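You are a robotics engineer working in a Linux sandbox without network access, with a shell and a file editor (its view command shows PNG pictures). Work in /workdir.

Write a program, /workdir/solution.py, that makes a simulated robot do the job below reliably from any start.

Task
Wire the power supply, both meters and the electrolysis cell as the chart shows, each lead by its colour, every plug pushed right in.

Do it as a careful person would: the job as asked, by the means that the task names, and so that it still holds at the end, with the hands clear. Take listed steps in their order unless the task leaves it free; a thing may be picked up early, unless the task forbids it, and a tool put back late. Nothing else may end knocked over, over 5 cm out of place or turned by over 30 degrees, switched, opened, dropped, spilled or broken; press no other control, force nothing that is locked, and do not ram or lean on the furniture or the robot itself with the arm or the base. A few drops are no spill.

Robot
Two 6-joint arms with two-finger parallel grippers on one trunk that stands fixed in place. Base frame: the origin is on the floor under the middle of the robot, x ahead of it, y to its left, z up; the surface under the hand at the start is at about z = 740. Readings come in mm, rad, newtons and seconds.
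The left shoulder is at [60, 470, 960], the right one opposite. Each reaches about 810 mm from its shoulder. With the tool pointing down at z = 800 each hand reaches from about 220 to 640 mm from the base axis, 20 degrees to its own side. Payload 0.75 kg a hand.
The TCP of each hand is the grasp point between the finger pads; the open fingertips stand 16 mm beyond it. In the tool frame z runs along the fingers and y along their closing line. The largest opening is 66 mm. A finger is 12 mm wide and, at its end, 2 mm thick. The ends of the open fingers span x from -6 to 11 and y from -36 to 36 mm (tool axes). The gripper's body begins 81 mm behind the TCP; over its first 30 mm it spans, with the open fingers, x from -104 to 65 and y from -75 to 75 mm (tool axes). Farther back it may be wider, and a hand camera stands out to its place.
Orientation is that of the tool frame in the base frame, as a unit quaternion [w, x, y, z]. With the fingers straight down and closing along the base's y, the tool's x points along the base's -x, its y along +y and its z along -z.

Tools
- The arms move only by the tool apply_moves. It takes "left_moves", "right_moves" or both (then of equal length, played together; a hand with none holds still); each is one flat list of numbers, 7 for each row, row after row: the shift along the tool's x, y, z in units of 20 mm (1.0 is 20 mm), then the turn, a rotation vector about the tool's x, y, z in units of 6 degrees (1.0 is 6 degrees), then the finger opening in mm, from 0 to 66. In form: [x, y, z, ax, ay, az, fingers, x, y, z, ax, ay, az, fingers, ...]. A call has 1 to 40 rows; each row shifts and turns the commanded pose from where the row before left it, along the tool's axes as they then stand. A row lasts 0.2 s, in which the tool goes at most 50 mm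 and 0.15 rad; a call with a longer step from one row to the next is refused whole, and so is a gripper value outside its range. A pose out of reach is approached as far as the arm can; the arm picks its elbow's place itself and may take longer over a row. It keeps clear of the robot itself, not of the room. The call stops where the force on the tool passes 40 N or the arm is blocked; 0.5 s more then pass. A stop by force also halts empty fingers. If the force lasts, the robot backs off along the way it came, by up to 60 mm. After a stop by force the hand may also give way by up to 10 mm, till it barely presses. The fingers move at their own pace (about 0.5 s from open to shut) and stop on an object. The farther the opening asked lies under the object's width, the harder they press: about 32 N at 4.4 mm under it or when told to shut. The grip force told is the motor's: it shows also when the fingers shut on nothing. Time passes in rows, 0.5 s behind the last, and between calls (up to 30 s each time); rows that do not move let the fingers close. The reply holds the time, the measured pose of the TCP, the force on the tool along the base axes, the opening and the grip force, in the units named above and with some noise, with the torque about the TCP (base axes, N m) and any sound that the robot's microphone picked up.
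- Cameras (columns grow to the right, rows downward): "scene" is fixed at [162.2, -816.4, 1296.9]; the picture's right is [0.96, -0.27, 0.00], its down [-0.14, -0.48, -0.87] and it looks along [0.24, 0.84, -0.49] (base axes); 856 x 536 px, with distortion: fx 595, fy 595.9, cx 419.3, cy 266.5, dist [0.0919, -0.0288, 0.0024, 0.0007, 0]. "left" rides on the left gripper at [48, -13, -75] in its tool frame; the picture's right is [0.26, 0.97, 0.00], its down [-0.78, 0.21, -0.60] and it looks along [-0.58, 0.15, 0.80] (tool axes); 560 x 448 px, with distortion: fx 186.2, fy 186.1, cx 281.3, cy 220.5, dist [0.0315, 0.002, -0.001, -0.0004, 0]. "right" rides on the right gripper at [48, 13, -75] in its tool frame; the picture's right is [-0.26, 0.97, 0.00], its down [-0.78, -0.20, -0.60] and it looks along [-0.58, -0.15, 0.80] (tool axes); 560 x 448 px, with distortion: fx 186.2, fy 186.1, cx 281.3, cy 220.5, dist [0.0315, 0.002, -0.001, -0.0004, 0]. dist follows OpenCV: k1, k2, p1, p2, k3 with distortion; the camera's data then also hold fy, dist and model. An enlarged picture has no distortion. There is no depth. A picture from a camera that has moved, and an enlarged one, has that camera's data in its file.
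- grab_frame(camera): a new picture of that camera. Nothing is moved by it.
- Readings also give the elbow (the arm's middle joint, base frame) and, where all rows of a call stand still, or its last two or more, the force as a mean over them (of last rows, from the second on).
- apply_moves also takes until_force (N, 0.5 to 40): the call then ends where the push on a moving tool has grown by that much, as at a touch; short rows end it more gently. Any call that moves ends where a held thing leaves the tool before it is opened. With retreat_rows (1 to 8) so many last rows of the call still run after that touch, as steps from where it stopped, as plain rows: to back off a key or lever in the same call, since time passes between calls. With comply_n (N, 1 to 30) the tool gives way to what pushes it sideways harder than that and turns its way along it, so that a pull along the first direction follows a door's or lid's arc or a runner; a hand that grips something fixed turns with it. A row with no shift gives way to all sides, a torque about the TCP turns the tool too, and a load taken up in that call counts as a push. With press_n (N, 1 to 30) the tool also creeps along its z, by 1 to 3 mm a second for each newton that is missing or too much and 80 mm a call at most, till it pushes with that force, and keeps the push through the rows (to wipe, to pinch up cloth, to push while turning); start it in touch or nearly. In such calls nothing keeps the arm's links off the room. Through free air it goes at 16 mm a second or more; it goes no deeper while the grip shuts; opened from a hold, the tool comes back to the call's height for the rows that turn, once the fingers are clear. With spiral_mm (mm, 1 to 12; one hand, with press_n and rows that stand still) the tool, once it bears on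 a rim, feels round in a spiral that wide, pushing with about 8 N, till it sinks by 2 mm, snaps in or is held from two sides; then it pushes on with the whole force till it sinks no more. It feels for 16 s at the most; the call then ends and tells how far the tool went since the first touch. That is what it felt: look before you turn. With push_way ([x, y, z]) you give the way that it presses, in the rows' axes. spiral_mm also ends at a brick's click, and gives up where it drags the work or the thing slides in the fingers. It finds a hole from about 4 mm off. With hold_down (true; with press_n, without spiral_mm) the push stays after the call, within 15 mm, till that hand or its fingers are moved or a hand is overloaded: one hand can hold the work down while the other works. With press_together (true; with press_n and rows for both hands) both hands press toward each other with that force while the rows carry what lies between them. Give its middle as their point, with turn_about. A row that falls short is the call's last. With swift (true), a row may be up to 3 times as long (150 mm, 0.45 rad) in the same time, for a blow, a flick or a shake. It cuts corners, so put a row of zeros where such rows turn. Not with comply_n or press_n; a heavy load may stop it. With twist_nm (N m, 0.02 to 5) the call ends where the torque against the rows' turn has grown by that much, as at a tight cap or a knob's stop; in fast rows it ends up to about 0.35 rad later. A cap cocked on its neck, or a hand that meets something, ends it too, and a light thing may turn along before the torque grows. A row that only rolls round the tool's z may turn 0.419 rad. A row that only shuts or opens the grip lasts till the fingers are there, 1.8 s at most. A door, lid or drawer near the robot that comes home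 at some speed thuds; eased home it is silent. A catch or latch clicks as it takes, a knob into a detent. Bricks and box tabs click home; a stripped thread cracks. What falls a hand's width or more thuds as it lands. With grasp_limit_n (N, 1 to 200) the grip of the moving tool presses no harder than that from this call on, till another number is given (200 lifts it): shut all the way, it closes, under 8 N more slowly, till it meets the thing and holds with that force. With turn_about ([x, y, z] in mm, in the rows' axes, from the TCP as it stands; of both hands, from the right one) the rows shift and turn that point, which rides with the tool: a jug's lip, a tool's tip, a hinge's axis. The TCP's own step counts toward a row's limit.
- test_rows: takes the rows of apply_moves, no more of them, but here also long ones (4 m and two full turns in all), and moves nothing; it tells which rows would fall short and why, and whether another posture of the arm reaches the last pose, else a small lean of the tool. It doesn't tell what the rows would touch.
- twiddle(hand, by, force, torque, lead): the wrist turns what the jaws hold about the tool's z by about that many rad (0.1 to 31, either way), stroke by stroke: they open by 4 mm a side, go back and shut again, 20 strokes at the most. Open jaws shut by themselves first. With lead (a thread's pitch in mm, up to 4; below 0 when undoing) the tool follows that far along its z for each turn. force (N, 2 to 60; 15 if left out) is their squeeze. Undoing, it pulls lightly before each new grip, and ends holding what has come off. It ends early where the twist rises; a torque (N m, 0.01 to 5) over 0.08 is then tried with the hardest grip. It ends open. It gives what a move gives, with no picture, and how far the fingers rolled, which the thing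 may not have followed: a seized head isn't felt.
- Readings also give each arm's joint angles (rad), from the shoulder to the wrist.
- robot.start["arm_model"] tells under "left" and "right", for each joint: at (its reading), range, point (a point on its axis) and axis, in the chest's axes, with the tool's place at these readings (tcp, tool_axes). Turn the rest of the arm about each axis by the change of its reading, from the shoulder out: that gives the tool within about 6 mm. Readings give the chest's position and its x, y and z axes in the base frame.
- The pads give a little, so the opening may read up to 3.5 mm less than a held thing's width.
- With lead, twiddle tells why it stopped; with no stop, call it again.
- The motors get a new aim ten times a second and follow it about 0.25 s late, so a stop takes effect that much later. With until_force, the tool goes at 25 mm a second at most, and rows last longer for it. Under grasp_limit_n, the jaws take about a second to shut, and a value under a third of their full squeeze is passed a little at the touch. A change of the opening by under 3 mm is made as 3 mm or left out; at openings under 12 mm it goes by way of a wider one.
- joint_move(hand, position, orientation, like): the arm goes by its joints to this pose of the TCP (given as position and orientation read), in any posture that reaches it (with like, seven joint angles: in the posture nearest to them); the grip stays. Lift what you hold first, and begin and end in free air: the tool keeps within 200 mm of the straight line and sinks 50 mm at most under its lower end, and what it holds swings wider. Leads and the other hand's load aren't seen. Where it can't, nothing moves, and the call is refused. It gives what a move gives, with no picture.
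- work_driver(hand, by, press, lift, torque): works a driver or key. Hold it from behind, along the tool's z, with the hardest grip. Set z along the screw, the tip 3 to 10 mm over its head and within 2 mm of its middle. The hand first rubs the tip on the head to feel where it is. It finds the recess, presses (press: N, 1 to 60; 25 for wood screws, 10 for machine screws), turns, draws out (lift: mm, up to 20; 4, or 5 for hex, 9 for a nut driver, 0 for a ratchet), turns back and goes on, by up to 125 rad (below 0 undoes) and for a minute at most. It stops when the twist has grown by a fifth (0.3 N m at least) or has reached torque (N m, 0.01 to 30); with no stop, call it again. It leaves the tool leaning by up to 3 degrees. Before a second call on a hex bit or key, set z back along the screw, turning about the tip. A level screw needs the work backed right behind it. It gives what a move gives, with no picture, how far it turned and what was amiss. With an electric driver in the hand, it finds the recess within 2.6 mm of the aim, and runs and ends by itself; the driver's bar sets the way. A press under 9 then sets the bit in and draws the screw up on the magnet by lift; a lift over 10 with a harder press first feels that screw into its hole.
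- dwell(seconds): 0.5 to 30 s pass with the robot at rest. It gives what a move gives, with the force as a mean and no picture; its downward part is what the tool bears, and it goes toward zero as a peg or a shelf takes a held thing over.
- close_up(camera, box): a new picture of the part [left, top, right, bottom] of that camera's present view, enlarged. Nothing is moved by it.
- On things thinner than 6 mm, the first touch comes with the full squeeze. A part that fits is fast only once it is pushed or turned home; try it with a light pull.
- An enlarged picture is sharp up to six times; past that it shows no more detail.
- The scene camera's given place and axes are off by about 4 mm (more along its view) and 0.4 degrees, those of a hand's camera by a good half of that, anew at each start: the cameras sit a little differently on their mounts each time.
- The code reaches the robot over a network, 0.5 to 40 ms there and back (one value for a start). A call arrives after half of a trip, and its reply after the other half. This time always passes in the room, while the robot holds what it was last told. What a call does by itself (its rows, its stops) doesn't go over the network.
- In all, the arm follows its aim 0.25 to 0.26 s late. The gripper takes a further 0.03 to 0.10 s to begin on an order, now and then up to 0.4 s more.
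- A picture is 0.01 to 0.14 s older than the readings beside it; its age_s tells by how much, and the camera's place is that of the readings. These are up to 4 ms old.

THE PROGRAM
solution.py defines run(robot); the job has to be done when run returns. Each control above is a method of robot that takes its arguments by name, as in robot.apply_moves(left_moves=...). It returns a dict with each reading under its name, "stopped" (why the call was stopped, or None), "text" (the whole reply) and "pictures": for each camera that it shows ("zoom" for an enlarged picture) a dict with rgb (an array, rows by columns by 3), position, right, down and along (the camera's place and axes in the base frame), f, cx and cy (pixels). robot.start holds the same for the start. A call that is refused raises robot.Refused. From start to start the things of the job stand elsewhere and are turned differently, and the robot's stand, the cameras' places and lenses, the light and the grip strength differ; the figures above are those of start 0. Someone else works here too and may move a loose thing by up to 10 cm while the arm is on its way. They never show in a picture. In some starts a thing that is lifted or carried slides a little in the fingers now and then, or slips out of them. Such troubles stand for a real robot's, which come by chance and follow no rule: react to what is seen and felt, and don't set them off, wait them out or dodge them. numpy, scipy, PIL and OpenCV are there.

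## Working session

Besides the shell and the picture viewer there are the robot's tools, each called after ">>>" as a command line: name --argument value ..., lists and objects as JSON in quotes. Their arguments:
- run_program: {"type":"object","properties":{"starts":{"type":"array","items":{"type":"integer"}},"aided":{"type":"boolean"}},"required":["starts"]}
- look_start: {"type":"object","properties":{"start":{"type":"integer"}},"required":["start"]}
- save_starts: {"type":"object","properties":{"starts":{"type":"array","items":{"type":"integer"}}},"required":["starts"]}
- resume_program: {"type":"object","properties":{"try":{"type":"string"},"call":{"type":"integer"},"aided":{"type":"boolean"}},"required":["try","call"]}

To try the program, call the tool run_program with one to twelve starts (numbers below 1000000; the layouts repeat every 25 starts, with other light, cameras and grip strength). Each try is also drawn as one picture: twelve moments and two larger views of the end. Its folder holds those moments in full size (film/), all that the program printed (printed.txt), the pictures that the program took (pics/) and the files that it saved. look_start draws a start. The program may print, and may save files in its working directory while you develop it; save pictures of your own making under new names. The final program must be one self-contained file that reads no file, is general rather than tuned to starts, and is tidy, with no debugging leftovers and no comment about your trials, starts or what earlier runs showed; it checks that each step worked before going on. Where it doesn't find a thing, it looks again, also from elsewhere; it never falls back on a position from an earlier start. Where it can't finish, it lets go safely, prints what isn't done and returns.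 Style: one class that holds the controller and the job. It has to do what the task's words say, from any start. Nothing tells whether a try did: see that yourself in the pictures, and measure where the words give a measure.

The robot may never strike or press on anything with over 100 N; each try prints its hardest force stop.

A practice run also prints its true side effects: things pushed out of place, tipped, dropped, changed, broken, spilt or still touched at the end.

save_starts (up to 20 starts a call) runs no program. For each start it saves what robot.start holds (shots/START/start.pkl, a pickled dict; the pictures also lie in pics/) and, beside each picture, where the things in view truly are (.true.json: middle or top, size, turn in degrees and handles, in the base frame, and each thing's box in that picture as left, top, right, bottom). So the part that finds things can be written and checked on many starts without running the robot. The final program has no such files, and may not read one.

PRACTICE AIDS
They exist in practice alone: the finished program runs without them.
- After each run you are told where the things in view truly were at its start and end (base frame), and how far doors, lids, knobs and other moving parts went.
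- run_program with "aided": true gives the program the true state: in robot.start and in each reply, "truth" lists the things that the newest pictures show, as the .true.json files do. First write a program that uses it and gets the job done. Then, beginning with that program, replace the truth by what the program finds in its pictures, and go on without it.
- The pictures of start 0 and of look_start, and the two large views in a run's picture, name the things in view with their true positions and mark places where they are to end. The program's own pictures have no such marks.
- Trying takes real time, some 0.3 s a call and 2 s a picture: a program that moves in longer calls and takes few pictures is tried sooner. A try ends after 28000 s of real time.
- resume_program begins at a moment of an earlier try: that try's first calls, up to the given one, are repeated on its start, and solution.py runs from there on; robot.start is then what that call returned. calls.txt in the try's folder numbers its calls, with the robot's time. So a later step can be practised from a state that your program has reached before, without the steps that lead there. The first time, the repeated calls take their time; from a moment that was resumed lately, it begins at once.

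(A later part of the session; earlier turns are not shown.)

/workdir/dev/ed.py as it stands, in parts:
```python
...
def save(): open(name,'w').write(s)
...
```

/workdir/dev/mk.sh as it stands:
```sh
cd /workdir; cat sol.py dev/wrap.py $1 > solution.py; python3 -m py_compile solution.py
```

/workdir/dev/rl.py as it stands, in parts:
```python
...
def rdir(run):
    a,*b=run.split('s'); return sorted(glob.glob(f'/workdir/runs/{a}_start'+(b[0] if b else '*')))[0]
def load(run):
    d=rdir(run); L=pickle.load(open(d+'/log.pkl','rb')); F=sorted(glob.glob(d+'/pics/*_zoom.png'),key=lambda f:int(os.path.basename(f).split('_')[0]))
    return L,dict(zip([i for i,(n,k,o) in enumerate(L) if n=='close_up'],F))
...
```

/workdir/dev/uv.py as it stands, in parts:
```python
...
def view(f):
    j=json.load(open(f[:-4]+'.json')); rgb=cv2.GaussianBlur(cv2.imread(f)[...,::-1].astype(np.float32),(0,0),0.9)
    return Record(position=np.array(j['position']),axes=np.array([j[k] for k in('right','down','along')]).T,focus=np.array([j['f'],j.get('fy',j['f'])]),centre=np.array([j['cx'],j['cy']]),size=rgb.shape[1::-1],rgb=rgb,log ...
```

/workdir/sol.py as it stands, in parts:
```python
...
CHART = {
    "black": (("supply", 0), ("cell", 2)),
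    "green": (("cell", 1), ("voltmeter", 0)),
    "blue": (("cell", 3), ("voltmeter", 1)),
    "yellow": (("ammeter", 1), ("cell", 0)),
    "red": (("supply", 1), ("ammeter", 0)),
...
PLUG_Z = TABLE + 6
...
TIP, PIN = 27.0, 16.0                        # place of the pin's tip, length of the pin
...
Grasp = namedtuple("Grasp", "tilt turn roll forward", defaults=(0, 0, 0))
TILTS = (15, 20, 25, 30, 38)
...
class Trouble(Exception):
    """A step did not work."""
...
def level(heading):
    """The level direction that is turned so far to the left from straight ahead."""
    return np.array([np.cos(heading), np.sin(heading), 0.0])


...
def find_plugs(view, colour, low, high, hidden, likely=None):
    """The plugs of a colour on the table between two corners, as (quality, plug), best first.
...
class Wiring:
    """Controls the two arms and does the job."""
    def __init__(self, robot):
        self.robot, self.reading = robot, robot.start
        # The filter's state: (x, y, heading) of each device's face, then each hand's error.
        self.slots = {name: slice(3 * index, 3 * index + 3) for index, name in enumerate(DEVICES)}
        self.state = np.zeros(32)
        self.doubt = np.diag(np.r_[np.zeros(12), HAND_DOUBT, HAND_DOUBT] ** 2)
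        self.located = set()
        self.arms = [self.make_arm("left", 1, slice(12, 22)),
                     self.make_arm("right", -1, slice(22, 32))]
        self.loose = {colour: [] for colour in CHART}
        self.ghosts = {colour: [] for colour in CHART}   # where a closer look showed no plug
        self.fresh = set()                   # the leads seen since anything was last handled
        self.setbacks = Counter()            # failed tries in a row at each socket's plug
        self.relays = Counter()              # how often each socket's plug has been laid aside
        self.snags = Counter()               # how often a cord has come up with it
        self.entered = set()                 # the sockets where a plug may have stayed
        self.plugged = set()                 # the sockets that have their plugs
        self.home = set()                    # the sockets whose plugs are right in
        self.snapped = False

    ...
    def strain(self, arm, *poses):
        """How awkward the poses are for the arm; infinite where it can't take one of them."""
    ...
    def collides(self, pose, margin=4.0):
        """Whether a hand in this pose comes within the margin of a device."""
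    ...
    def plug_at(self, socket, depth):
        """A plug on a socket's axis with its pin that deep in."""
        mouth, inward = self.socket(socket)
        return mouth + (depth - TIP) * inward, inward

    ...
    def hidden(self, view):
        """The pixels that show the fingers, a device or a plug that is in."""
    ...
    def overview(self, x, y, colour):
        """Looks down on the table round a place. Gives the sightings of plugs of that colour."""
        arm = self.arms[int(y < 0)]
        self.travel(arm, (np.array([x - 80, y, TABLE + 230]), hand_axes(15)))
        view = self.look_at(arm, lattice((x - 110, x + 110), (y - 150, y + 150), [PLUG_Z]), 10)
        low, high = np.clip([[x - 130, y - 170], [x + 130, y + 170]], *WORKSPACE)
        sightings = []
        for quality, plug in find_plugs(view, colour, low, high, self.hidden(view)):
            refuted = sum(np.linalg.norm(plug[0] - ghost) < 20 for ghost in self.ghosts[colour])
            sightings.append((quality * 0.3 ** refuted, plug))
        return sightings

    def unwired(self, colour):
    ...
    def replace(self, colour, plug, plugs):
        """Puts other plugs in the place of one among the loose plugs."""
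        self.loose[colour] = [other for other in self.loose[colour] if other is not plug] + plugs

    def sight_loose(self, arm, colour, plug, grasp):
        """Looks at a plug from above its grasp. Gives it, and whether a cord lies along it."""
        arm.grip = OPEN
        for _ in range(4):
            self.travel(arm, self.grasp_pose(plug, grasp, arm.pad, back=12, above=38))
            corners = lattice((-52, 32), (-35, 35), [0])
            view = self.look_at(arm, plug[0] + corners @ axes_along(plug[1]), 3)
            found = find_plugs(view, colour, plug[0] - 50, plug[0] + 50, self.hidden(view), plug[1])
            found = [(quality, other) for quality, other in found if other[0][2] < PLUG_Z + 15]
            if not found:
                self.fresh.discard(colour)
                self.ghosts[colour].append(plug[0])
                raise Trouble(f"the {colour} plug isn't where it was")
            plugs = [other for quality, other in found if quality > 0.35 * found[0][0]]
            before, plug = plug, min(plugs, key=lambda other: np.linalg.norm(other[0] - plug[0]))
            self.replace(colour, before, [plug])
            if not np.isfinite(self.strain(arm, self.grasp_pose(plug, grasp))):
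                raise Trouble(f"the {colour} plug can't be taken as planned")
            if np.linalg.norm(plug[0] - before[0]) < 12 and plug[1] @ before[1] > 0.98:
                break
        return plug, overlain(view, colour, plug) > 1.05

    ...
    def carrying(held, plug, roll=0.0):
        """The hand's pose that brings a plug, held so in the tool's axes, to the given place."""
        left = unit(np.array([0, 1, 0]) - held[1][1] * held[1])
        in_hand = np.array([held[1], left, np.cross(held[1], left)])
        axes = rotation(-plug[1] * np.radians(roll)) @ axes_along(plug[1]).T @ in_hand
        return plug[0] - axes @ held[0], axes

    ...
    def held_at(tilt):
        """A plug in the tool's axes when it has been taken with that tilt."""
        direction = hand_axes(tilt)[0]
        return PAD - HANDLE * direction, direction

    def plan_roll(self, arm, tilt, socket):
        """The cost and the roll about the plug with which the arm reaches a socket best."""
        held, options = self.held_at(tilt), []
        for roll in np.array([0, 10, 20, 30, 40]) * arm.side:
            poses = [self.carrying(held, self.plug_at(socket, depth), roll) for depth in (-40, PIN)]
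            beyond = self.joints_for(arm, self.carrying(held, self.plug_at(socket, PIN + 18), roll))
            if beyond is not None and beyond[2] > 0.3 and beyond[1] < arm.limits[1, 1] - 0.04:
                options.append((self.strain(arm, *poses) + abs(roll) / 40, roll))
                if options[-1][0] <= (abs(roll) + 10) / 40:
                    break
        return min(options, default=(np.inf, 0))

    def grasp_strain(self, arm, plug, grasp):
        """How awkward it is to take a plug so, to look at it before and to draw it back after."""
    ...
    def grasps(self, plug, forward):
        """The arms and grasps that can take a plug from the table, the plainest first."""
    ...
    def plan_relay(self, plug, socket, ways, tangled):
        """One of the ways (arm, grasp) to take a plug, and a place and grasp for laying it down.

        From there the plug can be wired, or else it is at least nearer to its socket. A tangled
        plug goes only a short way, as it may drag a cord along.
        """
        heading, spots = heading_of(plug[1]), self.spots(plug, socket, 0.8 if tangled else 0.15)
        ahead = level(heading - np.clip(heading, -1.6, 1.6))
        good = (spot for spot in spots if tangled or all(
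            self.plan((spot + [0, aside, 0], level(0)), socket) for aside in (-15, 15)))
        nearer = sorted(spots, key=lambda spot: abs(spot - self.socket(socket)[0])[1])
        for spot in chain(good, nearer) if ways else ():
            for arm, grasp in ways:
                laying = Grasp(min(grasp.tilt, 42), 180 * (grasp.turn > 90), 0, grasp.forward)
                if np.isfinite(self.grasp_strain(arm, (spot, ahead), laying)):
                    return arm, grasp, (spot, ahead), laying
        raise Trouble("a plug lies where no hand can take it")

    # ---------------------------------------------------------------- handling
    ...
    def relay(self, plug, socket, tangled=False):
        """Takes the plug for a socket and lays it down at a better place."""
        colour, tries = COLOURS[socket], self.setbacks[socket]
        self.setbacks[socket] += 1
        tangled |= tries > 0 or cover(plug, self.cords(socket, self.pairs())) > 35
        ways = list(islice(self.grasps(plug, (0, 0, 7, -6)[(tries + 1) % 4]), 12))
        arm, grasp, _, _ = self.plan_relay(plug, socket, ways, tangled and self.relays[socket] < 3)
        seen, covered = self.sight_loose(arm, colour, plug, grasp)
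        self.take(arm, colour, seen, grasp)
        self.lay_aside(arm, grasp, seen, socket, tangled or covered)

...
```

```bash
cd /workdir && grep -nE "TROUBLE|search blue|sight_loose blue|take (left|right) blue|plan_relay|enter |search green" runs/034_start318/log.txt | cut -c1-200 | sed -n 1,60p; echo; grep -nE "TROUBLE|sight_loose blue|take (left|right) blue|plan_relay \('(cell', 3|volt)|sight_held" runs/034_start313/log.txt | grep -B4 -A3 TROUBLE | cut -c1-220
```

```text
8:[34 56s] search green calls 2 [459.7 -65.9 745.9] h-0.8 p-0.3 true [467.0, -62.0, 746.0] h-2 p0 | [ 457.  -176.1  745.9] h-3.2 p-0.2 true [463.0, -171.0, 746.0] h-2 p0
9:[36 60s] search blue calls 2 [ 471.  -401.2  745.9] h-6.9 p-0.4 true [476.0, -397.0, 746.0] h-7 p0 | [ 482.1 -302.7  745.9] h-8.0 p-0.5 true [488.0, -297.0, 746.0] h-7 p0
51:[94 135s] enter black ('supply', 0) roll 0 tip [17.   3.  -0.2]
56:[104 151s] search green calls 2 [ 456.4 -176.4  745.9] h-2.2 p-0.3 true [463.0, -171.0, 746.0] h-2 p0 | [458.1 -66.6 745.9] h0.2 p-0.3 true [467.0, -62.0, 746.0] h-2 p0
95:[156 209s] enter green ('cell', 1) roll 0 tip [17.   0.7  1.5]
99:[163 218s] search green calls 2 [ 459.9 -178.   745.9] h-0.3 p-0.2 true [464.0, -174.0, 746.0] h0 p0
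138:[215 284s] enter yellow ('cell', 0) roll 20 tip [17.   0.6  0.2]
190:[280 364s] enter yellow ('ammeter', 1) roll 0 tip [16.7  6.6  0.8]
232:[336 432s] enter red ('ammeter', 0) roll 0 tip [16.6 -0.1 -0.6]
274:[392 500s] enter red ('supply', 1) roll 0 tip [15.1 -0.1 -0. ]
318:[449 570s] enter black ('cell', 2) roll 0 tip [16.3  0.5  0.5]
322:[456 580s] search green calls 2 [542.8 -59.1 746. ] h0.1 p-0.1 true [525.0, -65.0, 775.0] h0 p0
323:[458 583s] search blue calls 2 [ 470.  -403.3  745.9] h-8.4 p-0.4 true [476.0, -397.0, 746.0] h-7 p0 | [ 483.  -305.   745.9] h-5.8 p-0.3 true [488.0, -297.0, 746.0] h-7 p0
325:[462] TROUBLE the blue plug can't be taken as planned
327:[466 598s] sight_loose blue [ 488.9 -294.1  741.9] h-7.5 p0.0 true [488.0, -297.0, 746.0] h-7 p0 
331:[482 616s] take right blue (25, 0, 0, 0) width 10.6 grip 26.2 
364:[512 646s] enter blue ('cell', 3) roll 0 tip [14.9  0.5 -0.1]
368:[519 656s] search blue calls 2 [ 455.4 -381.9  745.9] h-52.6 p-0.1 true [461.0, -373.0, 746.0] h-52 p0
369:[521 660s] search green calls 2 [540.6 -70.5 746. ] h-0.5 p-0.1 true [525.0, -65.0, 775.0] h0 p0
370:[521] TROUBLE a plug lies where no hand can take it
371:[521] TROUBLE a plug lies where no hand can take it
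372:[521] TROUBLE a plug lies where no hand can take it
373:[521] TROUBLE a plug lies where no hand can take it
375:[527 673s] sight_loose blue [ 463.9 -372.3  745.5] h-52.4 p-0.2 true [461.0, -373.0, 746.0] h-52 p0 
379:[542 691s] take right blue (20, 0, 0, 0) width 10.6 grip 30.1 
412:[572 722s] enter blue ('voltmeter', 1) roll 0 tip [14.5 -0.1 -0.6]
416:[581 734s] search green calls 4 [ 460.1 -176.3  746. ] h-6.4 p-0.2 true [465.0, -176.0, 746.0] h-9 p0
419:[585 742s] plan_relay ('voltmeter', 0) TANGLED right (25, 0, 0, 0) from [ 466.4 -172.1  743. ] h-9.9 p0.2 to [ 446.4 -202.1  746. ] h0.0 p0.0
425:[602 763s] plan_relay ('voltmeter', 0) TANGLED right (25, 0, 0, 0) from [ 465.7 -170.   745.3] h-9.9 p-0.0 to [ 445.7 -200.   746. ] h0.0 p0.0
427:[610 777s] search green calls 2 [ 442.4 -214.3  745.9] h-24.6 p-0.2 true [448.0, -212.0, 746.0] h-26 p0
465:[658 831s] enter green ('voltmeter', 0) roll 0 tip [15.7  0.5 -0.7]

333:[486 619s] sight_held [ 479.1 -161.2  775.3] h-1.1 p-0.1 true [475.0, -170.0, 776.0] h-1 p-1 change [ 0.4 -0.3 -0.5] [-0.  -0.2 -0. ] pad [ 1.5  1.8 10.4]
369:[526 663s] sight_loose blue [ 406.3 -174.9  743.4] h23.3 p-0.1 true [404.0, -181.0, 746.0] h23 p0 
372:[542 681s] sight_held [ 377.7 -184.8  774.8] h24.2 p1.1 true [376.0, -191.0, 777.0] h24 p1 change [ 0.4 -0.5 -2.5] [-0.2 -0.6 -0.7] pad [ 1.5  1.8 10.4]
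373:[542 681s] take right blue (15, 0, 0, 0) width 10.7 grip 29.0 
374:[542] TROUBLE the blue plug is held so that the hand would touch a device
376:[549 694s] plan_relay ('cell', 3) TANGLED right (25, 0, 0, 7) from [ 409.3 -170.8  745.9] h24.9 p-0.2 to [ 389.3 -200.8  746. ] h0.0 p0.0
377:[551 699s] sight_loose blue [ 407.1 -169.2  742.9] h24.6 p-0.0 true [406.0, -177.0, 746.0] h24 p0 
380:[566 716s] sight_held [ 379.2 -183.3  774.3] h24.8 p1.0 true [378.0, -191.0, 776.0] h24 p1 change [ 1.1 -0.2 -1.1] [-0.3 -0.4 -0.5] pad [1.3 1.8 9.7]
--
382:[566 716s] plan_relay ('cell', 3) TANGLED right (25, 0, 0, 7) from [ 407.1 -169.2  742.9] h24.6 p-0.0 to [ 387.1 -199.2  746. ] h0.0 p0.0
386:[578 738s] sight_loose blue [ 388.  -195.2  743.4] h12.5 p0.0 true [385.0, -202.0, 746.0] h12 p0 
389:[594 756s] sight_held [ 360.2 -203.1  774.6] h12.6 p1.1 true [357.0, -210.0, 776.0] h12 p1 change [-0.3 -0.2 -1.6] [-0.1 -0.4 -0.3] pad [1.3 1.8 9.7]
390:[594 756s] take right blue (15, 0, 0, 0) width 10.4 grip 29.3 
391:[594] TROUBLE the blue plug is held so that the hand would touch a device
393:[601 769s] plan_relay ('cell', 3) TANGLED right (25, 0, 0, 7) from [ 392.7 -196.5  745.9] h16.1 p-0.2 to [ 378.7 -226.5  746. ] h0.0 p0.0
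394:[603 774s] sight_loose blue [ 392.7 -192.8  743.4] h15.8 p0.0 true [389.0, -201.0, 746.0] h16 p0 
397:[618 791s] sight_held [ 364.7 -199.5  774.8] h15.8 p1.2 true [362.0, -209.0, 775.0] h15 p1 change [ 1.3 -0.1 -0.6] [-0.2 -0.4 -0.4] pad [1.3 1.7 8.9]
```

```bash
cd /workdir/dev && cat > t61.py <<'E'
from rl import *
sn=pickle.load(open(rdir('034s313')+'/snap.pkl','rb'))
k=max(k for k in sn if isinstance(k,tuple) and k[1]<526); s=sn[k]
w=Wiring.__new__(Wiring); w.__dict__.update(pickle.loads(s[2])); w.reading=s[3]
arm=w.arms[1]
for so in (('supply',0),('ammeter',0),('cell',0),('cell',1),('cell',3),('voltmeter',1)):
    print(so,[[next((m for m in range(30) if w.collides(w.carrying(w.held_at(t),w.plug_at(so,PIN),r),m)),30) for t in TILTS] for r in (0,-20,20)])
p=(np.array([406.3,-174.9,746]),level(np.radians(23)))
for t in TILTS: print(t,round(w.grasp_strain(arm,p,Grasp(t)),2),w.plan_roll(arm,t,('cell',3)))
E
python3 t61.py
```

```text
('supply', 0) [[10, 13, 13, 13, 13], [5, 11, 13, 13, 13], [10, 13, 13, 13, 13]]
('ammeter', 0) [[8, 8, 13, 13, 13], [7, 10, 12, 13, 13], [0, 0, 2, 11, 13]]
('cell', 0) [[5, 11, 13, 13, 13], [0, 0, 3, 13, 13], [3, 10, 12, 13, 13]]
('cell', 1) [[5, 11, 13, 13, 13], [0, 0, 3, 13, 13], [0, 3, 8, 13, 13]]
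('cell', 3) [[5, 11, 13, 13, 13], [1, 10, 12, 13, 13], [0, 0, 3, 13, 13]]
('voltmeter', 1) [[10, 13, 13, 13, 13], [8, 11, 13, 13, 13], [7, 10, 12, 13, 13]]
15 0.0 (np.float64(0.0), np.int64(0))
20 0.17 (np.float64(0.0), np.int64(0))
25 0.43 (np.float64(0.0), np.int64(0))
30 0.51 (np.float64(0.0), np.int64(0))
38 inf (np.float64(0.0), np.int64(0))
```

```bash
cd /workdir && python3 - <<'E'
import sys; sys.path.insert(0,'dev'); import ed
ed.load('sol.py')
R=ed.rep
R('''                options.append((self.strain(arm, *poses) + abs(roll) / 40, roll))
''','''                tight = self.collides(poses[1], 8)
                options.append((self.strain(arm, *poses) + abs(roll) / 40 + tight / 2, roll))
''')
R('''        sightings = []
        for quality, plug in find_plugs(view, colour, low, high, self.hidden(view)):
            refuted = sum(np.linalg.norm(plug[0] - ghost) < 20 for ghost in self.ghosts[colour])
            sightings.append((quality * 0.3 ** refuted, plug))
        return sightings
''','''        # A plug that is in can pass for one on the table behind it.
        sights = [self.plug_at(socket, PIN)[0] - view.position
                  for socket in self.plugged.intersection(CHART[colour])]
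        ghosts = self.ghosts[colour] + [
            view.position + sight * (PLUG_Z - view.position[2]) / sight[2] for sight in sights]
        return [(quality * 0.3 ** sum(np.linalg.norm(plug[0] - ghost) < 20 for ghost in ghosts), plug)
                for quality, plug in find_plugs(view, colour, low, high, self.hidden(view))]
'''.replace('''        return [(quality * 0.3 ** sum(np.linalg.norm(plug[0] - ghost) < 20 for ghost in ghosts), plug)
                for quality, plug in find_plugs(view, colour, low, high, self.hidden(view))]
''','''        sightings = []
        for quality, plug in find_plugs(view, colour, low, high, self.hidden(view)):
            doubts = sum(np.linalg.norm(plug[0] - ghost) < 20 for ghost in ghosts)
            sightings.append((quality * 0.3 ** doubts, plug))
        return sightings
'''))
R('''    def sight_loose(self, arm, colour, plug, grasp):
''','''    def distrust(self, colour, plug):
        """Has a lead looked for anew, with less faith in what is seen where this plug was."""
        self.fresh.discard(colour)
        self.ghosts[colour].append(plug[0])

    def sight_loose(self, arm, colour, plug, grasp):
''')
R('''                self.fresh.discard(colour)
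                self.ghosts[colour].append(plug[0])
                raise Trouble(f"the {colour} plug isn't where it was")
''','''                self.distrust(colour, plug)
                raise Trouble(f"the {colour} plug isn't where it was")
''')
R('''# where a closer look showed no plug''','''# where a sighting proved doubtful''')
R('''        for spot in chain(good, nearer) if ways else ():
''','''        for spot in chain(good, nearer):
''')
R('''        raise Trouble("a plug lies where no hand can take it")
''','''        raise Trouble("there is no place to lay the plug at")
''')
R('''        ways = list(islice(self.grasps(plug, (0, 0, 7, -6)[(tries + 1) % 4]), 12))
''','''        forwards = np.roll((0, 7, -6, 0), -tries)[:3]
        ways = list(islice(chain(*(self.grasps(plug, forward) for forward in forwards)), 12))
        if not ways:
            self.distrust(colour, plug)
            raise Trouble(f"the {colour} plug lies where no hand can take it")
''')
ed.save()
E
awk 'length>100 {print FNR": "$0}' sol.py; sh dev/mk.sh; rm -rf runs/029_* runs/030_*
```

```text
(no output)
```

>>> run_program --starts '[318,313,323,324,326,332,334,335,336,342,344,346]' --aided true

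```text
start 318: the program ran to its end; ended at 853 s after 681 calls; force stops 0; side effects: none; picture: runs/035_start318/film.png
truly, at the start (base frame, mm): red lead middle [292.0, 220.0, 744.0]; red plug middle [353.0, 304.0, 746.0], turned -64.0 degrees; red plug middle [402.0, 228.0, 746.0], turned -62.0 degrees; yellow lead middle [340.0, 116.0, 743.0]; yellow plug middle [446.0, 138.0, 746.0], turned -105.0 degrees; yellow plug middle [420.0, 42.0, 746.0], turned -105.0 degrees; black lead middle [275.0, -23.0, 742.0]; black plug middle [410.0, 170.0, 746.0], turned -93.0 degrees; black plug middle [432.0, -216.0, 746.0], turned -89.0 degrees; green lead middle [364.0, -113.0, 743.0]; green plug middle [467.0, -62.0, 746.0], turned -92.0 degrees; green plug middle [463.0, -171.0, 746.0], turned -92.0 degrees; blue lead middle [386.0, -335.0, 743.0]; blue plug middle [488.0, -297.0, 746.0], turned -97.0 degrees; blue plug middle [476.0, -397.0, 746.0], turned -97.0 degrees; ammeter middle [583.0, 92.0, 801.0], turned -87.0 degrees
truly, at the end (base frame, mm): red lead middle [426.0, 182.0, 759.0]; red plug middle [513.0, 248.0, 775.0], turned -91.0 degrees; red plug middle [525.0, 128.0, 775.0], turned -90.0 degrees; yellow lead middle [431.0, 26.0, 759.0]; yellow plug middle [525.0, 80.0, 775.0], turned -90.0 degrees; yellow plug middle [525.0, -26.0, 775.0], turned -90.0 degrees; black lead middle [392.0, 87.0, 751.0]; black plug middle [514.0, 292.0, 775.0], turned -91.0 degrees; black plug middle [525.0, -118.0, 775.0], turned -90.0 degrees; green lead middle [437.0, -167.0, 757.0]; green plug middle [525.0, -66.0, 775.0], turned -90.0 degrees; green plug middle [525.0, -269.0, 775.0], turned -90.0 degrees; blue lead middle [435.0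, -237.0, 758.0]; blue plug middle [525.0, -158.0, 775.0], turned -90.0 degrees; blue plug middle [525.0, -317.0, 775.0], turned -90.0 degrees; power supply middle [585.0, 268.0, 796.0], turned -91.0 degrees
A step failed: the blue plug can't be taken as planned.

start 313: the program ran to its end; ended at 804 s after 656 calls; force stops 0; side effects: none; picture: runs/035_start313/film.png
truly, at the start (base frame, mm): red lead middle [304.0, 359.0, 743.0]; red plug middle [401.0, 407.0, 746.0], turned -91.0 degrees; red plug middle [399.0, 307.0, 746.0], turned -91.0 degrees; yellow lead middle [306.0, 109.0, 744.0]; yellow plug middle [393.0, 179.0, 746.0], turned -75.0 degrees; yellow plug middle [402.0, 99.0, 746.0], turned -64.0 degrees; black lead middle [296.0, 59.0, 742.0]; black plug middle [435.0, 260.0, 746.0], turned -87.0 degrees; black plug middle [454.0, -129.0, 746.0], turned -87.0 degrees; green lead middle [350.0, 1.0, 743.0]; green plug middle [460.0, 34.0, 746.0], turned -102.0 degrees; green plug middle [437.0, -73.0, 746.0], turned -102.0 degrees; blue lead middle [335.0, -265.0, 743.0]; blue plug middle [404.0, -181.0, 746.0], turned -67.0 degrees; blue plug middle [443.0, -274.0, 746.0], turned -67.0 degrees; voltmeter middle [580.0, -197.0, 801.0], turned -91.0 degrees
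truly, at the end (base frame, mm): red lead middle [425.0, 250.0, 759.0]; red plug middle [512.0, 320.0, 775.0], turned -88.0 degrees; red plug middle [525.0, 195.0, 775.0], turned -90.0 degrees; yellow lead middle [430.0, 101.0, 758.0]; yellow plug middle [525.0, 147.0, 775.0], turned -90.0 degrees; yellow plug middle [525.0, 57.0, 775.0], turned -90.0 degrees; black lead middle [390.0, 154.0, 752.0]; black plug middle [510.0, 364.0, 775.0], turned -88.0 degrees; black plug middle [525.0, -35.0, 775.0], turned -90.0 degrees; green lead middle [437.0, -84.0, 757.0]; green plug middle [525.0, 17.0, 775.0], turned -90.0 degrees; green plug middle [525.0, -185.0, 775.0], turned -90.0 degrees; blue lead middle [435.0, -154.0, 759.0]; blue plug middle [525.0, -75.0, 775.0], turned -90.0 degrees; blue plug middle [525.0, -233.0, 775.0], turned -90.0 degrees; power supply middle [582.0, 345.0, 796.0], turned -88.0 degrees

start 323: the program ran to its end; ended at 920 s after 725 calls; force stops 0; side effects: none; picture: runs/035_start323/film.png
truly, at the start (base frame, mm): red lead middle [235.0, 158.0, 744.0]; red plug middle [331.0, 211.0, 746.0], turned -87.0 degrees; red plug middle [331.0, 109.0, 746.0], turned -89.0 degrees; yellow lead middle [321.0, 24.0, 743.0]; yellow plug middle [409.0, 87.0, 746.0], turned -82.0 degrees; yellow plug middle [424.0, -12.0, 746.0], turned -82.0 degrees; black lead middle [255.0, 1.0, 742.0]; black plug middle [408.0, 192.0, 746.0], turned -91.0 degrees; black plug middle [399.0, -198.0, 746.0], turned -91.0 degrees; green lead middle [318.0, -113.0, 743.0]; green plug middle [419.0, -58.0, 746.0], turned -90.0 degrees; green plug middle [419.0, -168.0, 746.0], turned -90.0 degrees; blue lead middle [298.0, -296.0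, 743.0]; blue plug middle [399.0, -256.0, 746.0], turned -96.0 degrees; blue plug middle [389.0, -355.0, 746.0], turned -96.0 degrees; voltmeter middle [540.0, -296.0, 801.0], turned -86.0 degrees
truly, at the end (base frame, mm): red lead middle [380.0, 181.0, 763.0]; red plug middle [471.0, 233.0, 775.0], turned -86.0 degrees; red plug middle [475.0, 111.0, 775.0], turned -90.0 degrees; yellow lead middle [380.0, 13.0, 758.0]; yellow plug middle [475.0, 63.0, 775.0], turned -90.0 degrees; yellow plug middle [475.0, -35.0, 775.0], turned -90.0 degrees; black lead middle [322.0, 39.0, 751.0]; black plug middle [468.0, 276.0, 775.0], turned -86.0 degrees; black plug middle [475.0, -127.0, 775.0], turned -90.0 degrees; green lead middle [384.0, -173.0, 760.0]; green plug middle [475.0, -75.0, 775.0], turned -90.0 degrees; green plug middle [475.0, -270.0, 775.0], turned -90.0 degrees; blue lead middle [384.0, -242.0, 758.0]; blue plug middle [475.0, -167.0, 775.0], turned -90.0 degrees; blue plug middle [475.0, -318.0, 775.0], turned -90.0 degrees; power supply middle [540.0, 260.0, 796.0], turned -86.0 degrees

start 324: the program ran to its end; ended at 865 s after 695 calls; force stops 0; side effects: none; picture: runs/035_start324/film.png
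truly, at the start (base frame, mm): red lead middle [308.0, 247.0, 743.0]; red plug middle [399.0, 306.0, 746.0], turned -84.0 degrees; red plug middle [409.0, 207.0, 746.0], turned -84.0 degrees; yellow lead middle [324.0, 22.0, 743.0]; yellow plug middle [417.0, 76.0, 746.0], turned -87.0 degrees; yellow plug middle [422.0, -24.0, 746.0], turned -87.0 degrees; black lead middle [239.0, -70.0, 742.0]; black plug middle [366.0, 139.0, 746.0], turned -84.0 degrees; black plug middle [406.0, -248.0, 746.0], turned -84.0 degrees; green lead middle [303.0, -153.0, 743.0]; green plug middle [401.0, -94.0, 746.0], turned -88.0 degrees; green plug middle [406.0, -203.0, 746.0], turned -88.0 degrees; blue lead middle [290.0, -323.0, 743.0]; blue plug middle [395.0, -292.0, 746.0], turned -101.0 degrees; blue plug middle [376.0, -390.0, 746.0], turned -101.0 degrees; voltmeter middle [525.0, -349.0, 801.0], turned -91.0 degrees
truly, at the end (base frame, mm): red lead middle [375.0, 111.0, 758.0]; red plug middle [459.0, 184.0, 775.0], turned -86.0 degrees; red plug middle [475.0, 54.0, 775.0], turned -90.0 degrees; yellow lead middle [380.0, -41.0, 758.0]; yellow plug middle [475.0, 6.0, 775.0], turned -90.0 degrees; yellow plug middle [475.0, -87.0, 775.0], turned -90.0 degrees; black lead middle [320.0, -3.0, 750.0]; black plug middle [455.0, 227.0, 775.0], turned -86.0 degrees; black plug middle [475.0, -179.0, 775.0], turned -90.0 degrees; green lead middle [385.0, -228.0, 763.0]; green plug middle [475.0, -127.0, 775.0], turned -90.0 degrees; green plug middle [475.0, -329.0, 775.0], turned -90.0 degrees; blue lead middle [385.0, -298.0, 758.0]; blue plug middle [475.0, -219.0, 775.0], turned -90.0 degrees; blue plug middle [475.0, -377.0, 775.0], turned -90.0 degrees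; voltmeter middle [546.0, -353.0, 801.0], turned -90.0 degrees

start 326: the program ran to its end; ended at 1277 s after 962 calls; force stops 0; side effects: none; picture: runs/035_start326/film.png
truly, at the start (base frame, mm): red lead middle [373.0, 329.0, 743.0]; red plug middle [478.0, 355.0, 746.0], turned -103.0 degrees; red plug middle [455.0, 258.0, 746.0], turned -103.0 degrees; yellow lead middle [292.0, 107.0, 744.0]; yellow plug middle [394.0, 119.0, 746.0], turned -113.0 degrees; yellow plug middle [370.0, 26.0, 746.0], turned -113.0 degrees; black lead middle [270.0, -48.0, 740.0]; black plug middle [383.0, 174.0, 746.0], turned -77.0 degrees; black plug middle [447.0, -225.0, 746.0], turned -83.0 degrees; green lead middle [319.0, -83.0, 743.0]; green plug middle [424.0, -37.0, 746.0], turned -95.0 degrees; green plug middle [414.0, -147.0, 746.0], turned -95.0 degrees; blue lead middle [377.0, -365.0, 743.0]; blue plug middle [466.0, -302.0, 746.0], turned -82.0 degrees; blue plug middle [480.0, -401.0, 746.0], turned -82.0 degrees; voltmeter middle [582.0, -279.0, 801.0], turned -93.0 degrees
truly, at the end (base frame, mm): red lead middle [436.0, 166.0, 764.0]; red plug middle [525.0, 239.0, 775.0], turned -90.0 degrees; red plug middle [525.0, 114.0, 775.0], turned -90.0 degrees; yellow lead middle [432.0, 0.0, 760.0]; yellow plug middle [525.0, 66.0, 775.0], turned -90.0 degrees; yellow plug middle [525.0, -43.0, 775.0], turned -90.0 degrees; black lead middle [396.0, 87.0, 751.0]; black plug middle [524.0, 284.0, 775.0], turned -90.0 degrees; black plug middle [525.0, -135.0, 775.0], turned -90.0 degrees; green lead middle [432.0, -172.0, 760.0]; green plug middle [525.0, -83.0, 775.0], turned -90.0 degrees; green plug middle [525.0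, -262.0, 775.0], turned -90.0 degrees; blue lead middle [432.0, -242.0, 760.0]; blue plug middle [525.0, -175.0, 775.0], turned -90.0 degrees; blue plug middle [525.0, -310.0, 775.0], turned -90.0 degrees; voltmeter middle [596.0, -286.0, 801.0], turned -90.0 degrees
A step failed: the fingers didn't close on the plug alone.

start 332: the program ran to its end; ended at 931 s after 719 calls; force stops 0; side effects: none; picture: runs/035_start332/film.png
truly, at the start (base frame, mm): red lead middle [357.0, 212.0, 743.0]; red plug middle [430.0, 292.0, 746.0], turned -70.0 degrees; red plug middle [465.0, 199.0, 746.0], turned -70.0 degrees; yellow lead middle [345.0, -25.0, 743.0]; yellow plug middle [429.0, 43.0, 746.0], turned -79.0 degrees; yellow plug middle [449.0, -55.0, 746.0], turned -79.0 degrees; black lead middle [272.0, -31.0, 739.0]; black plug middle [453.0, 134.0, 746.0], turned -100.0 degrees; black plug middle [383.0, -248.0, 746.0], turned -100.0 degrees; green lead middle [346.0, -187.0, 742.0]; green plug middle [429.0, -113.0, 746.0], turned -74.0 degrees; green plug middle [460.0, -219.0, 746.0], turned -74.0 degrees; blue lead middle [387.0, -426.0, 743.0]; blue plug middle [463.0, -349.0, 746.0], turned -72.0 degrees; blue plug middle [494.0, -444.0, 746.0], turned -72.0 degrees; ammeter middle [580.0, 39.0, 801.0], turned -87.0 degrees
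truly, at the end (base frame, mm): red lead middle [430.0, 130.0, 760.0]; red plug middle [524.0, 190.0, 775.0], turned -90.0 degrees; red plug middle [525.0, 75.0, 775.0], turned -90.0 degrees; yellow lead middle [431.0, -30.0, 758.0]; yellow plug middle [525.0, 27.0, 775.0], turned -90.0 degrees; yellow plug middle [525.0, -87.0, 775.0], turned -90.0 degrees; black lead middle [394.0, 15.0, 751.0]; black plug middle [524.0, 234.0, 775.0], turned -90.0 degrees; black plug middle [525.0, -179.0, 775.0], turned -90.0 degrees; green lead middle [439.0, -233.0, 757.0]; green plug middle [525.0, -127.0, 775.0], turned -90.0 degrees; green plug middle [525.0, -338.0, 775.0], turned -90.0 degrees; blue lead middle [436.0, -302.0, 759.0]; blue plug middle [525.0, -219.0, 775.0], turned -90.0 degrees; blue plug middle [525.0, -386.0, 775.0], turned -90.0 degrees; voltmeter middle [596.0, -362.0, 801.0], turned -90.0 degrees
A step failed: the green plug can't be taken as planned.

start 334: the program ran to its end; ended at 887 s after 712 calls; force stops 0; side effects: none; picture: runs/035_start334/film.png
truly, at the start (base frame, mm): red lead middle [287.0, 256.0, 743.0]; red plug middle [365.0, 332.0, 746.0], turned -73.0 degrees; red plug middle [394.0, 236.0, 746.0], turned -73.0 degrees; yellow lead middle [355.0, 82.0, 743.0]; yellow plug middle [457.0, 119.0, 746.0], turned -97.0 degrees; yellow plug middle [444.0, 19.0, 746.0], turned -97.0 degrees; black lead middle [294.0, -11.0, 743.0]; black plug middle [439.0, 188.0, 746.0], turned -88.0 degrees; black plug middle [441.0, -192.0, 746.0], turned -82.0 degrees; green lead middle [351.0, -106.0, 743.0]; green plug middle [445.0, -40.0, 746.0], turned -84.0 degrees; green plug middle [457.0, -150.0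, 746.0], turned -84.0 degrees; blue lead middle [312.0, -253.0, 744.0]; blue plug middle [418.0, -267.0, 746.0], turned -124.0 degrees; blue plug middle [371.0, -340.0, 746.0], turned -118.0 degrees; voltmeter middle [579.0, -285.0, 801.0], turned -86.0 degrees
truly, at the end (base frame, mm): red lead middle [428.0, 195.0, 764.0]; red plug middle [510.0, 246.0, 775.0], turned -98.0 degrees; red plug middle [525.0, 113.0, 775.0], turned -91.0 degrees; yellow lead middle [431.0, 11.0, 758.0]; yellow plug middle [524.0, 65.0, 775.0], turned -91.0 degrees; yellow plug middle [525.0, -43.0, 775.0], turned -90.0 degrees; black lead middle [400.0, 33.0, 751.0]; black plug middle [515.0, 290.0, 775.0], turned -97.0 degrees; black plug middle [525.0, -135.0, 775.0], turned -90.0 degrees; green lead middle [431.0, -173.0, 768.0]; green plug middle [525.0, -83.0, 775.0], turned -90.0 degrees; green plug middle [525.0, -266.0, 775.0], turned -90.0 degrees; blue lead middle [434.0, -237.0, 758.0]; blue plug middle [525.0, -175.0, 775.0], turned -89.0 degrees; blue plug middle [525.0, -314.0, 775.0], turned -90.0 degrees; power supply middle [584.0, 259.0, 796.0], turned -98.0 degrees
A step failed: the blue plug can't be taken as planned.

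start 335: the program ran to its end; ended at 1648 s after 1196 calls; force stops 0; side effects: none; picture: runs/035_start335/film.png
truly, at the start (base frame, mm): red lead middle [367.0, 324.0, 743.0]; red plug middle [465.0, 370.0, 746.0], turned -92.0 degrees; red plug middle [461.0, 270.0, 746.0], turned -92.0 degrees; yellow lead middle [356.0, 67.0, 744.0]; yellow plug middle [443.0, 136.0, 746.0], turned -80.0 degrees; yellow plug middle [456.0, 39.0, 746.0], turned -74.0 degrees; black lead middle [272.0, 14.0, 739.0]; black plug middle [450.0, 183.0, 746.0], turned -99.0 degrees; black plug middle [387.0, -201.0, 746.0], turned -99.0 degrees; green lead middle [351.0, -38.0, 745.0]; green plug middle [464.0, -16.0, 746.0], turned -106.0 degrees; green plug middle [429.0, -120.0, 746.0], turned -106.0 degrees; blue lead middle [355.0, -293.0, 743.0]; blue plug middle [460.0, -269.0, 746.0], turned -105.0 degrees; blue plug middle [435.0, -366.0, 746.0], turned -105.0 degrees; ammeter middle [580.0, 78.0, 801.0], turned -91.0 degrees
truly, at the end (base frame, mm): red lead middle [430.0, 170.0, 757.0]; red plug middle [520.0, 236.0, 775.0], turned -88.0 degrees; red plug middle [525.0, 103.0, 775.0], turned -90.0 degrees; yellow lead middle [432.0, 5.0, 756.0]; yellow plug middle [525.0, 55.0, 775.0], turned -90.0 degrees; yellow plug middle [525.0, -37.0, 775.0], turned -90.0 degrees; black lead middle [411.0, 9.0, 751.0]; black plug middle [519.0, 280.0, 775.0], turned -87.0 degrees; black plug middle [525.0, -129.0, 775.0], turned -90.0 degrees; green lead middle [466.0, -170.0, 777.0]; green plug middle [525.0, -262.0, 775.0], turned -90.0 degrees; blue lead middle [442.0, -242.0, 764.0]; blue plug middle [525.0, -169.0, 775.0], turned -90.0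 degrees; blue plug middle [525.0, -310.0, 775.0], turned -90.0 degrees; power supply middle [591.0, 261.0, 796.0], turned -88.0 degrees; voltmeter middle [596.0, -286.0, 801.0], turned -90.0 degrees
A step failed: the green plug can't be taken as planned.
A step failed: the green plug can't be taken as planned.
A step failed: the green plug can't be taken as planned.
A step failed: the blue plug is held so that the hand would touch a device.
A step failed: the red plug didn't find its socket.

start 336: the program ran to its end; ended at 876 s after 701 calls; force stops 0; side effects: none; picture: runs/035_start336/film.png
truly, at the start (base frame, mm): red lead middle [367.0, 287.0, 743.0]; red plug middle [423.0, 380.0, 746.0], turned -58.0 degrees; red plug middle [475.0, 295.0, 746.0], turned -58.0 degrees; yellow lead middle [387.0, 69.0, 743.0]; yellow plug middle [437.0, 162.0, 746.0], turned -55.0 degrees; yellow plug middle [497.0, 84.0, 746.0], turned -58.0 degrees; black lead middle [353.0, 27.0, 742.0]; black plug middle [514.0, 213.0, 746.0], turned -93.0 degrees; black plug middle [486.0, -176.0, 746.0], turned -93.0 degrees; green lead middle [377.0, -37.0, 743.0]; green plug middle [480.0, 12.0, 746.0], turned -91.0 degrees; green plug middle [475.0, -94.0, 746.0], turned -94.0 degrees; blue lead middle [327.0, -210.0, 744.0]; blue plug middle [411.0, -145.0, 746.0], turned -83.0 degrees; blue plug middle [432.0, -245.0, 746.0], turned -80.0 degrees; voltmeter middle [631.0, -227.0, 801.0], turned -86.0 degrees
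truly, at the end (base frame, mm): red lead middle [471.0, 229.0, 758.0]; red plug middle [554.0, 291.0, 775.0], turned -89.0 degrees; red plug middle [575.0, 178.0, 775.0], turned -90.0 degrees; yellow lead middle [481.0, 71.0, 759.0]; yellow plug middle [575.0, 130.0, 775.0], turned -90.0 degrees; yellow plug middle [575.0, 14.0, 775.0], turned -90.0 degrees; black lead middle [438.0, 100.0, 750.0]; black plug middle [554.0, 335.0, 775.0], turned -89.0 degrees; black plug middle [575.0, -78.0, 775.0], turned -90.0 degrees; green lead middle [482.0, -112.0, 757.0]; green plug middle [575.0, -26.0, 775.0], turned -90.0 degrees; green plug middle [575.0, -201.0, 775.0], turned -90.0 degrees; blue lead middle [484.0, -173.0, 761.0]; blue plug middle [575.0, -118.0, 775.0], turned -90.0 degrees; blue plug middle [575.0, -249.0, 775.0], turned -90.0 degrees; power supply middle [625.0, 314.0, 796.0], turned -89.0 degrees

start 342: the program ran to its end; ended at 1082 s after 806 calls; force stops 0; side effects: none; picture: runs/035_start342/film.png
truly, at the start (base frame, mm): red lead middle [365.0, 502.0, 743.0]; red plug middle [473.0, 515.0, 746.0], turned -111.0 degrees; red plug middle [438.0, 421.0, 746.0], turned -111.0 degrees; yellow lead middle [340.0, 268.0, 743.0]; yellow plug middle [448.0, 253.0, 746.0], turned -125.0 degrees; yellow plug middle [390.0, 172.0, 746.0], turned -126.0 degrees; black lead middle [318.0, 145.0, 742.0]; black plug middle [468.0, 339.0, 746.0], turned -91.0 degrees; black plug middle [464.0, -52.0, 746.0], turned -91.0 degrees; green lead middle [360.0, 154.0, 743.0]; green plug middle [462.0, 206.0, 746.0], turned -92.0 degrees; green plug middle [459.0, 96.0, 746.0], turned -92.0 degrees; blue lead middle [374.0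, -159.0, 743.0]; blue plug middle [467.0, -104.0, 746.0], turned -87.0 degrees; blue plug middle [473.0, -204.0, 746.0], turned -87.0 degrees; electrolysis cell middle [579.0, 57.0, 814.0], turned -87.0 degrees
truly, at the end (base frame, mm): red lead middle [427.0, 337.0, 761.0]; red plug middle [517.0, 396.0, 775.0], turned -88.0 degrees; red plug middle [525.0, 274.0, 775.0], turned -90.0 degrees; yellow lead middle [431.0, 175.0, 758.0]; yellow plug middle [525.0, 226.0, 775.0], turned -90.0 degrees; yellow plug middle [525.0, 126.0, 775.0], turned -90.0 degrees; black lead middle [383.0, 186.0, 751.0]; black plug middle [516.0, 439.0, 775.0], turned -88.0 degrees; black plug middle [525.0, 34.0, 775.0], turned -90.0 degrees; green lead middle [435.0, -16.0, 763.0]; green plug middle [525.0, 86.0, 775.0], turned -89.0 degrees; green plug middle [525.0, -117.0, 775.0], turned -90.0 degrees; blue lead middle [446.0, -59.0, 765.0]; blue plug middle [525.0, -6.0, 775.0], turned -90.0 degrees; blue plug middle [525.0, -164.0, 775.0], turned -91.0 degrees; power supply middle [587.0, 420.0, 796.0], turned -88.0 degrees
A step failed: the red plug can't be taken as planned.

start 344: the program ran to its end; ended at 796 s after 654 calls; force stops 0; side effects: none; picture: runs/035_start344/film.png
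truly, at the start (base frame, mm): red lead middle [349.0, 314.0, 743.0]; red plug middle [444.0, 366.0, 746.0], turned -89.0 degrees; red plug middle [446.0, 266.0, 746.0], turned -89.0 degrees; yellow lead middle [308.0, 39.0, 743.0]; yellow plug middle [413.0, 65.0, 746.0], turned -103.0 degrees; yellow plug middle [390.0, -32.0, 746.0], turned -104.0 degrees; black lead middle [269.0, 15.0, 724.0]; black plug middle [418.0, 208.0, 746.0], turned -85.0 degrees; black plug middle [416.0, -177.0, 746.0], turned -95.0 degrees; green lead middle [371.0, -59.0, 743.0]; green plug middle [472.0, -5.0, 746.0], turned -91.0 degrees; green plug middle [471.0, -115.0, 746.0], turned -91.0 degrees; blue lead middle [355.0, -329.0, 743.0]; blue plug middle [433.0, -253.0, 746.0], turned -73.0 degrees; blue plug middle [462.0, -349.0, 746.0], turned -73.0 degrees; voltmeter middle [576.0, -231.0, 801.0], turned -90.0 degrees
truly, at the end (base frame, mm): red lead middle [426.0, 217.0, 759.0]; red plug middle [513.0, 285.0, 775.0], turned -86.0 degrees; red plug middle [525.0, 162.0, 775.0], turned -90.0 degrees; yellow lead middle [431.0, 64.0, 758.0]; yellow plug middle [525.0, 114.0, 775.0], turned -90.0 degrees; yellow plug middle [525.0, 13.0, 775.0], turned -90.0 degrees; black lead middle [391.0, 99.0, 751.0]; black plug middle [510.0, 329.0, 775.0], turned -86.0 degrees; black plug middle [525.0, -79.0, 775.0], turned -90.0 degrees; green lead middle [434.0, -119.0, 757.0]; green plug middle [525.0, -27.0, 775.0], turned -90.0 degrees; green plug middle [525.0, -212.0, 775.0], turned -90.0 degrees; blue lead middle [433.0, -189.0, 758.0]; blue plug middle [525.0, -119.0, 775.0], turned -90.0 degrees; blue plug middle [525.0, -260.0, 775.0], turned -90.0 degrees; power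 supply middle [582.0, 312.0, 796.0], turned -86.0 degrees
A step failed: the red plug can't be taken as planned.

start 346: the program ran to its end; ended at 927 s after 691 calls; force stops 0; side effects: none; picture: runs/035_start346/film.png
truly, at the start (base frame, mm): red lead middle [357.0, 427.0, 743.0]; red plug middle [443.0, 493.0, 746.0], turned -80.0 degrees; red plug middle [460.0, 395.0, 746.0], turned -80.0 degrees; yellow lead middle [271.0, 127.0, 745.0]; yellow plug middle [346.0, 202.0, 746.0], turned -73.0 degrees; yellow plug middle [380.0, 112.0, 746.0], turned -73.0 degrees; black lead middle [286.0, 145.0, 742.0]; black plug middle [442.0, 335.0, 746.0], turned -92.0 degrees; black plug middle [431.0, -55.0, 746.0], turned -92.0 degrees; green lead middle [382.0, 142.0, 743.0]; green plug middle [481.0, 198.0, 746.0], turned -89.0 degrees; green plug middle [483.0, 88.0, 746.0], turned -89.0 degrees; blue lead middle [299.0, -110.0, 743.0]; blue plug middle [407.0, -105.0, 746.0], turned -115.0 degrees; blue plug middle [365.0, -196.0, 746.0], turned -115.0 degrees; voltmeter middle [595.0, -143.0, 801.0], turned -90.0 degrees
truly, at the end (base frame, mm): red lead middle [431.0, 343.0, 766.0]; red plug middle [517.0, 395.0, 775.0], turned -89.0 degrees; red plug middle [525.0, 261.0, 775.0], turned -90.0 degrees; yellow lead middle [441.0, 133.0, 767.0]; yellow plug middle [525.0, 213.0, 775.0], turned -90.0 degrees; yellow plug middle [525.0, 113.0, 775.0], turned -90.0 degrees; black lead middle [375.0, 199.0, 750.0]; black plug middle [516.0, 439.0, 775.0], turned -88.0 degrees; black plug middle [525.0, 21.0, 775.0], turned -90.0 degrees; green lead middle [436.0, -12.0, 763.0]; green plug middle [525.0, 73.0, 775.0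], turned -90.0 degrees; green plug middle [525.0, -119.0, 775.0], turned -90.0 degrees; blue lead middle [434.0, -93.0, 758.0]; blue plug middle [525.0, -19.0, 775.0], turned -90.0 degrees; blue plug middle [525.0, -167.0, 775.0], turned -90.0 degrees; power supply middle [587.0, 419.0, 796.0], turned -89.0 degrees
```

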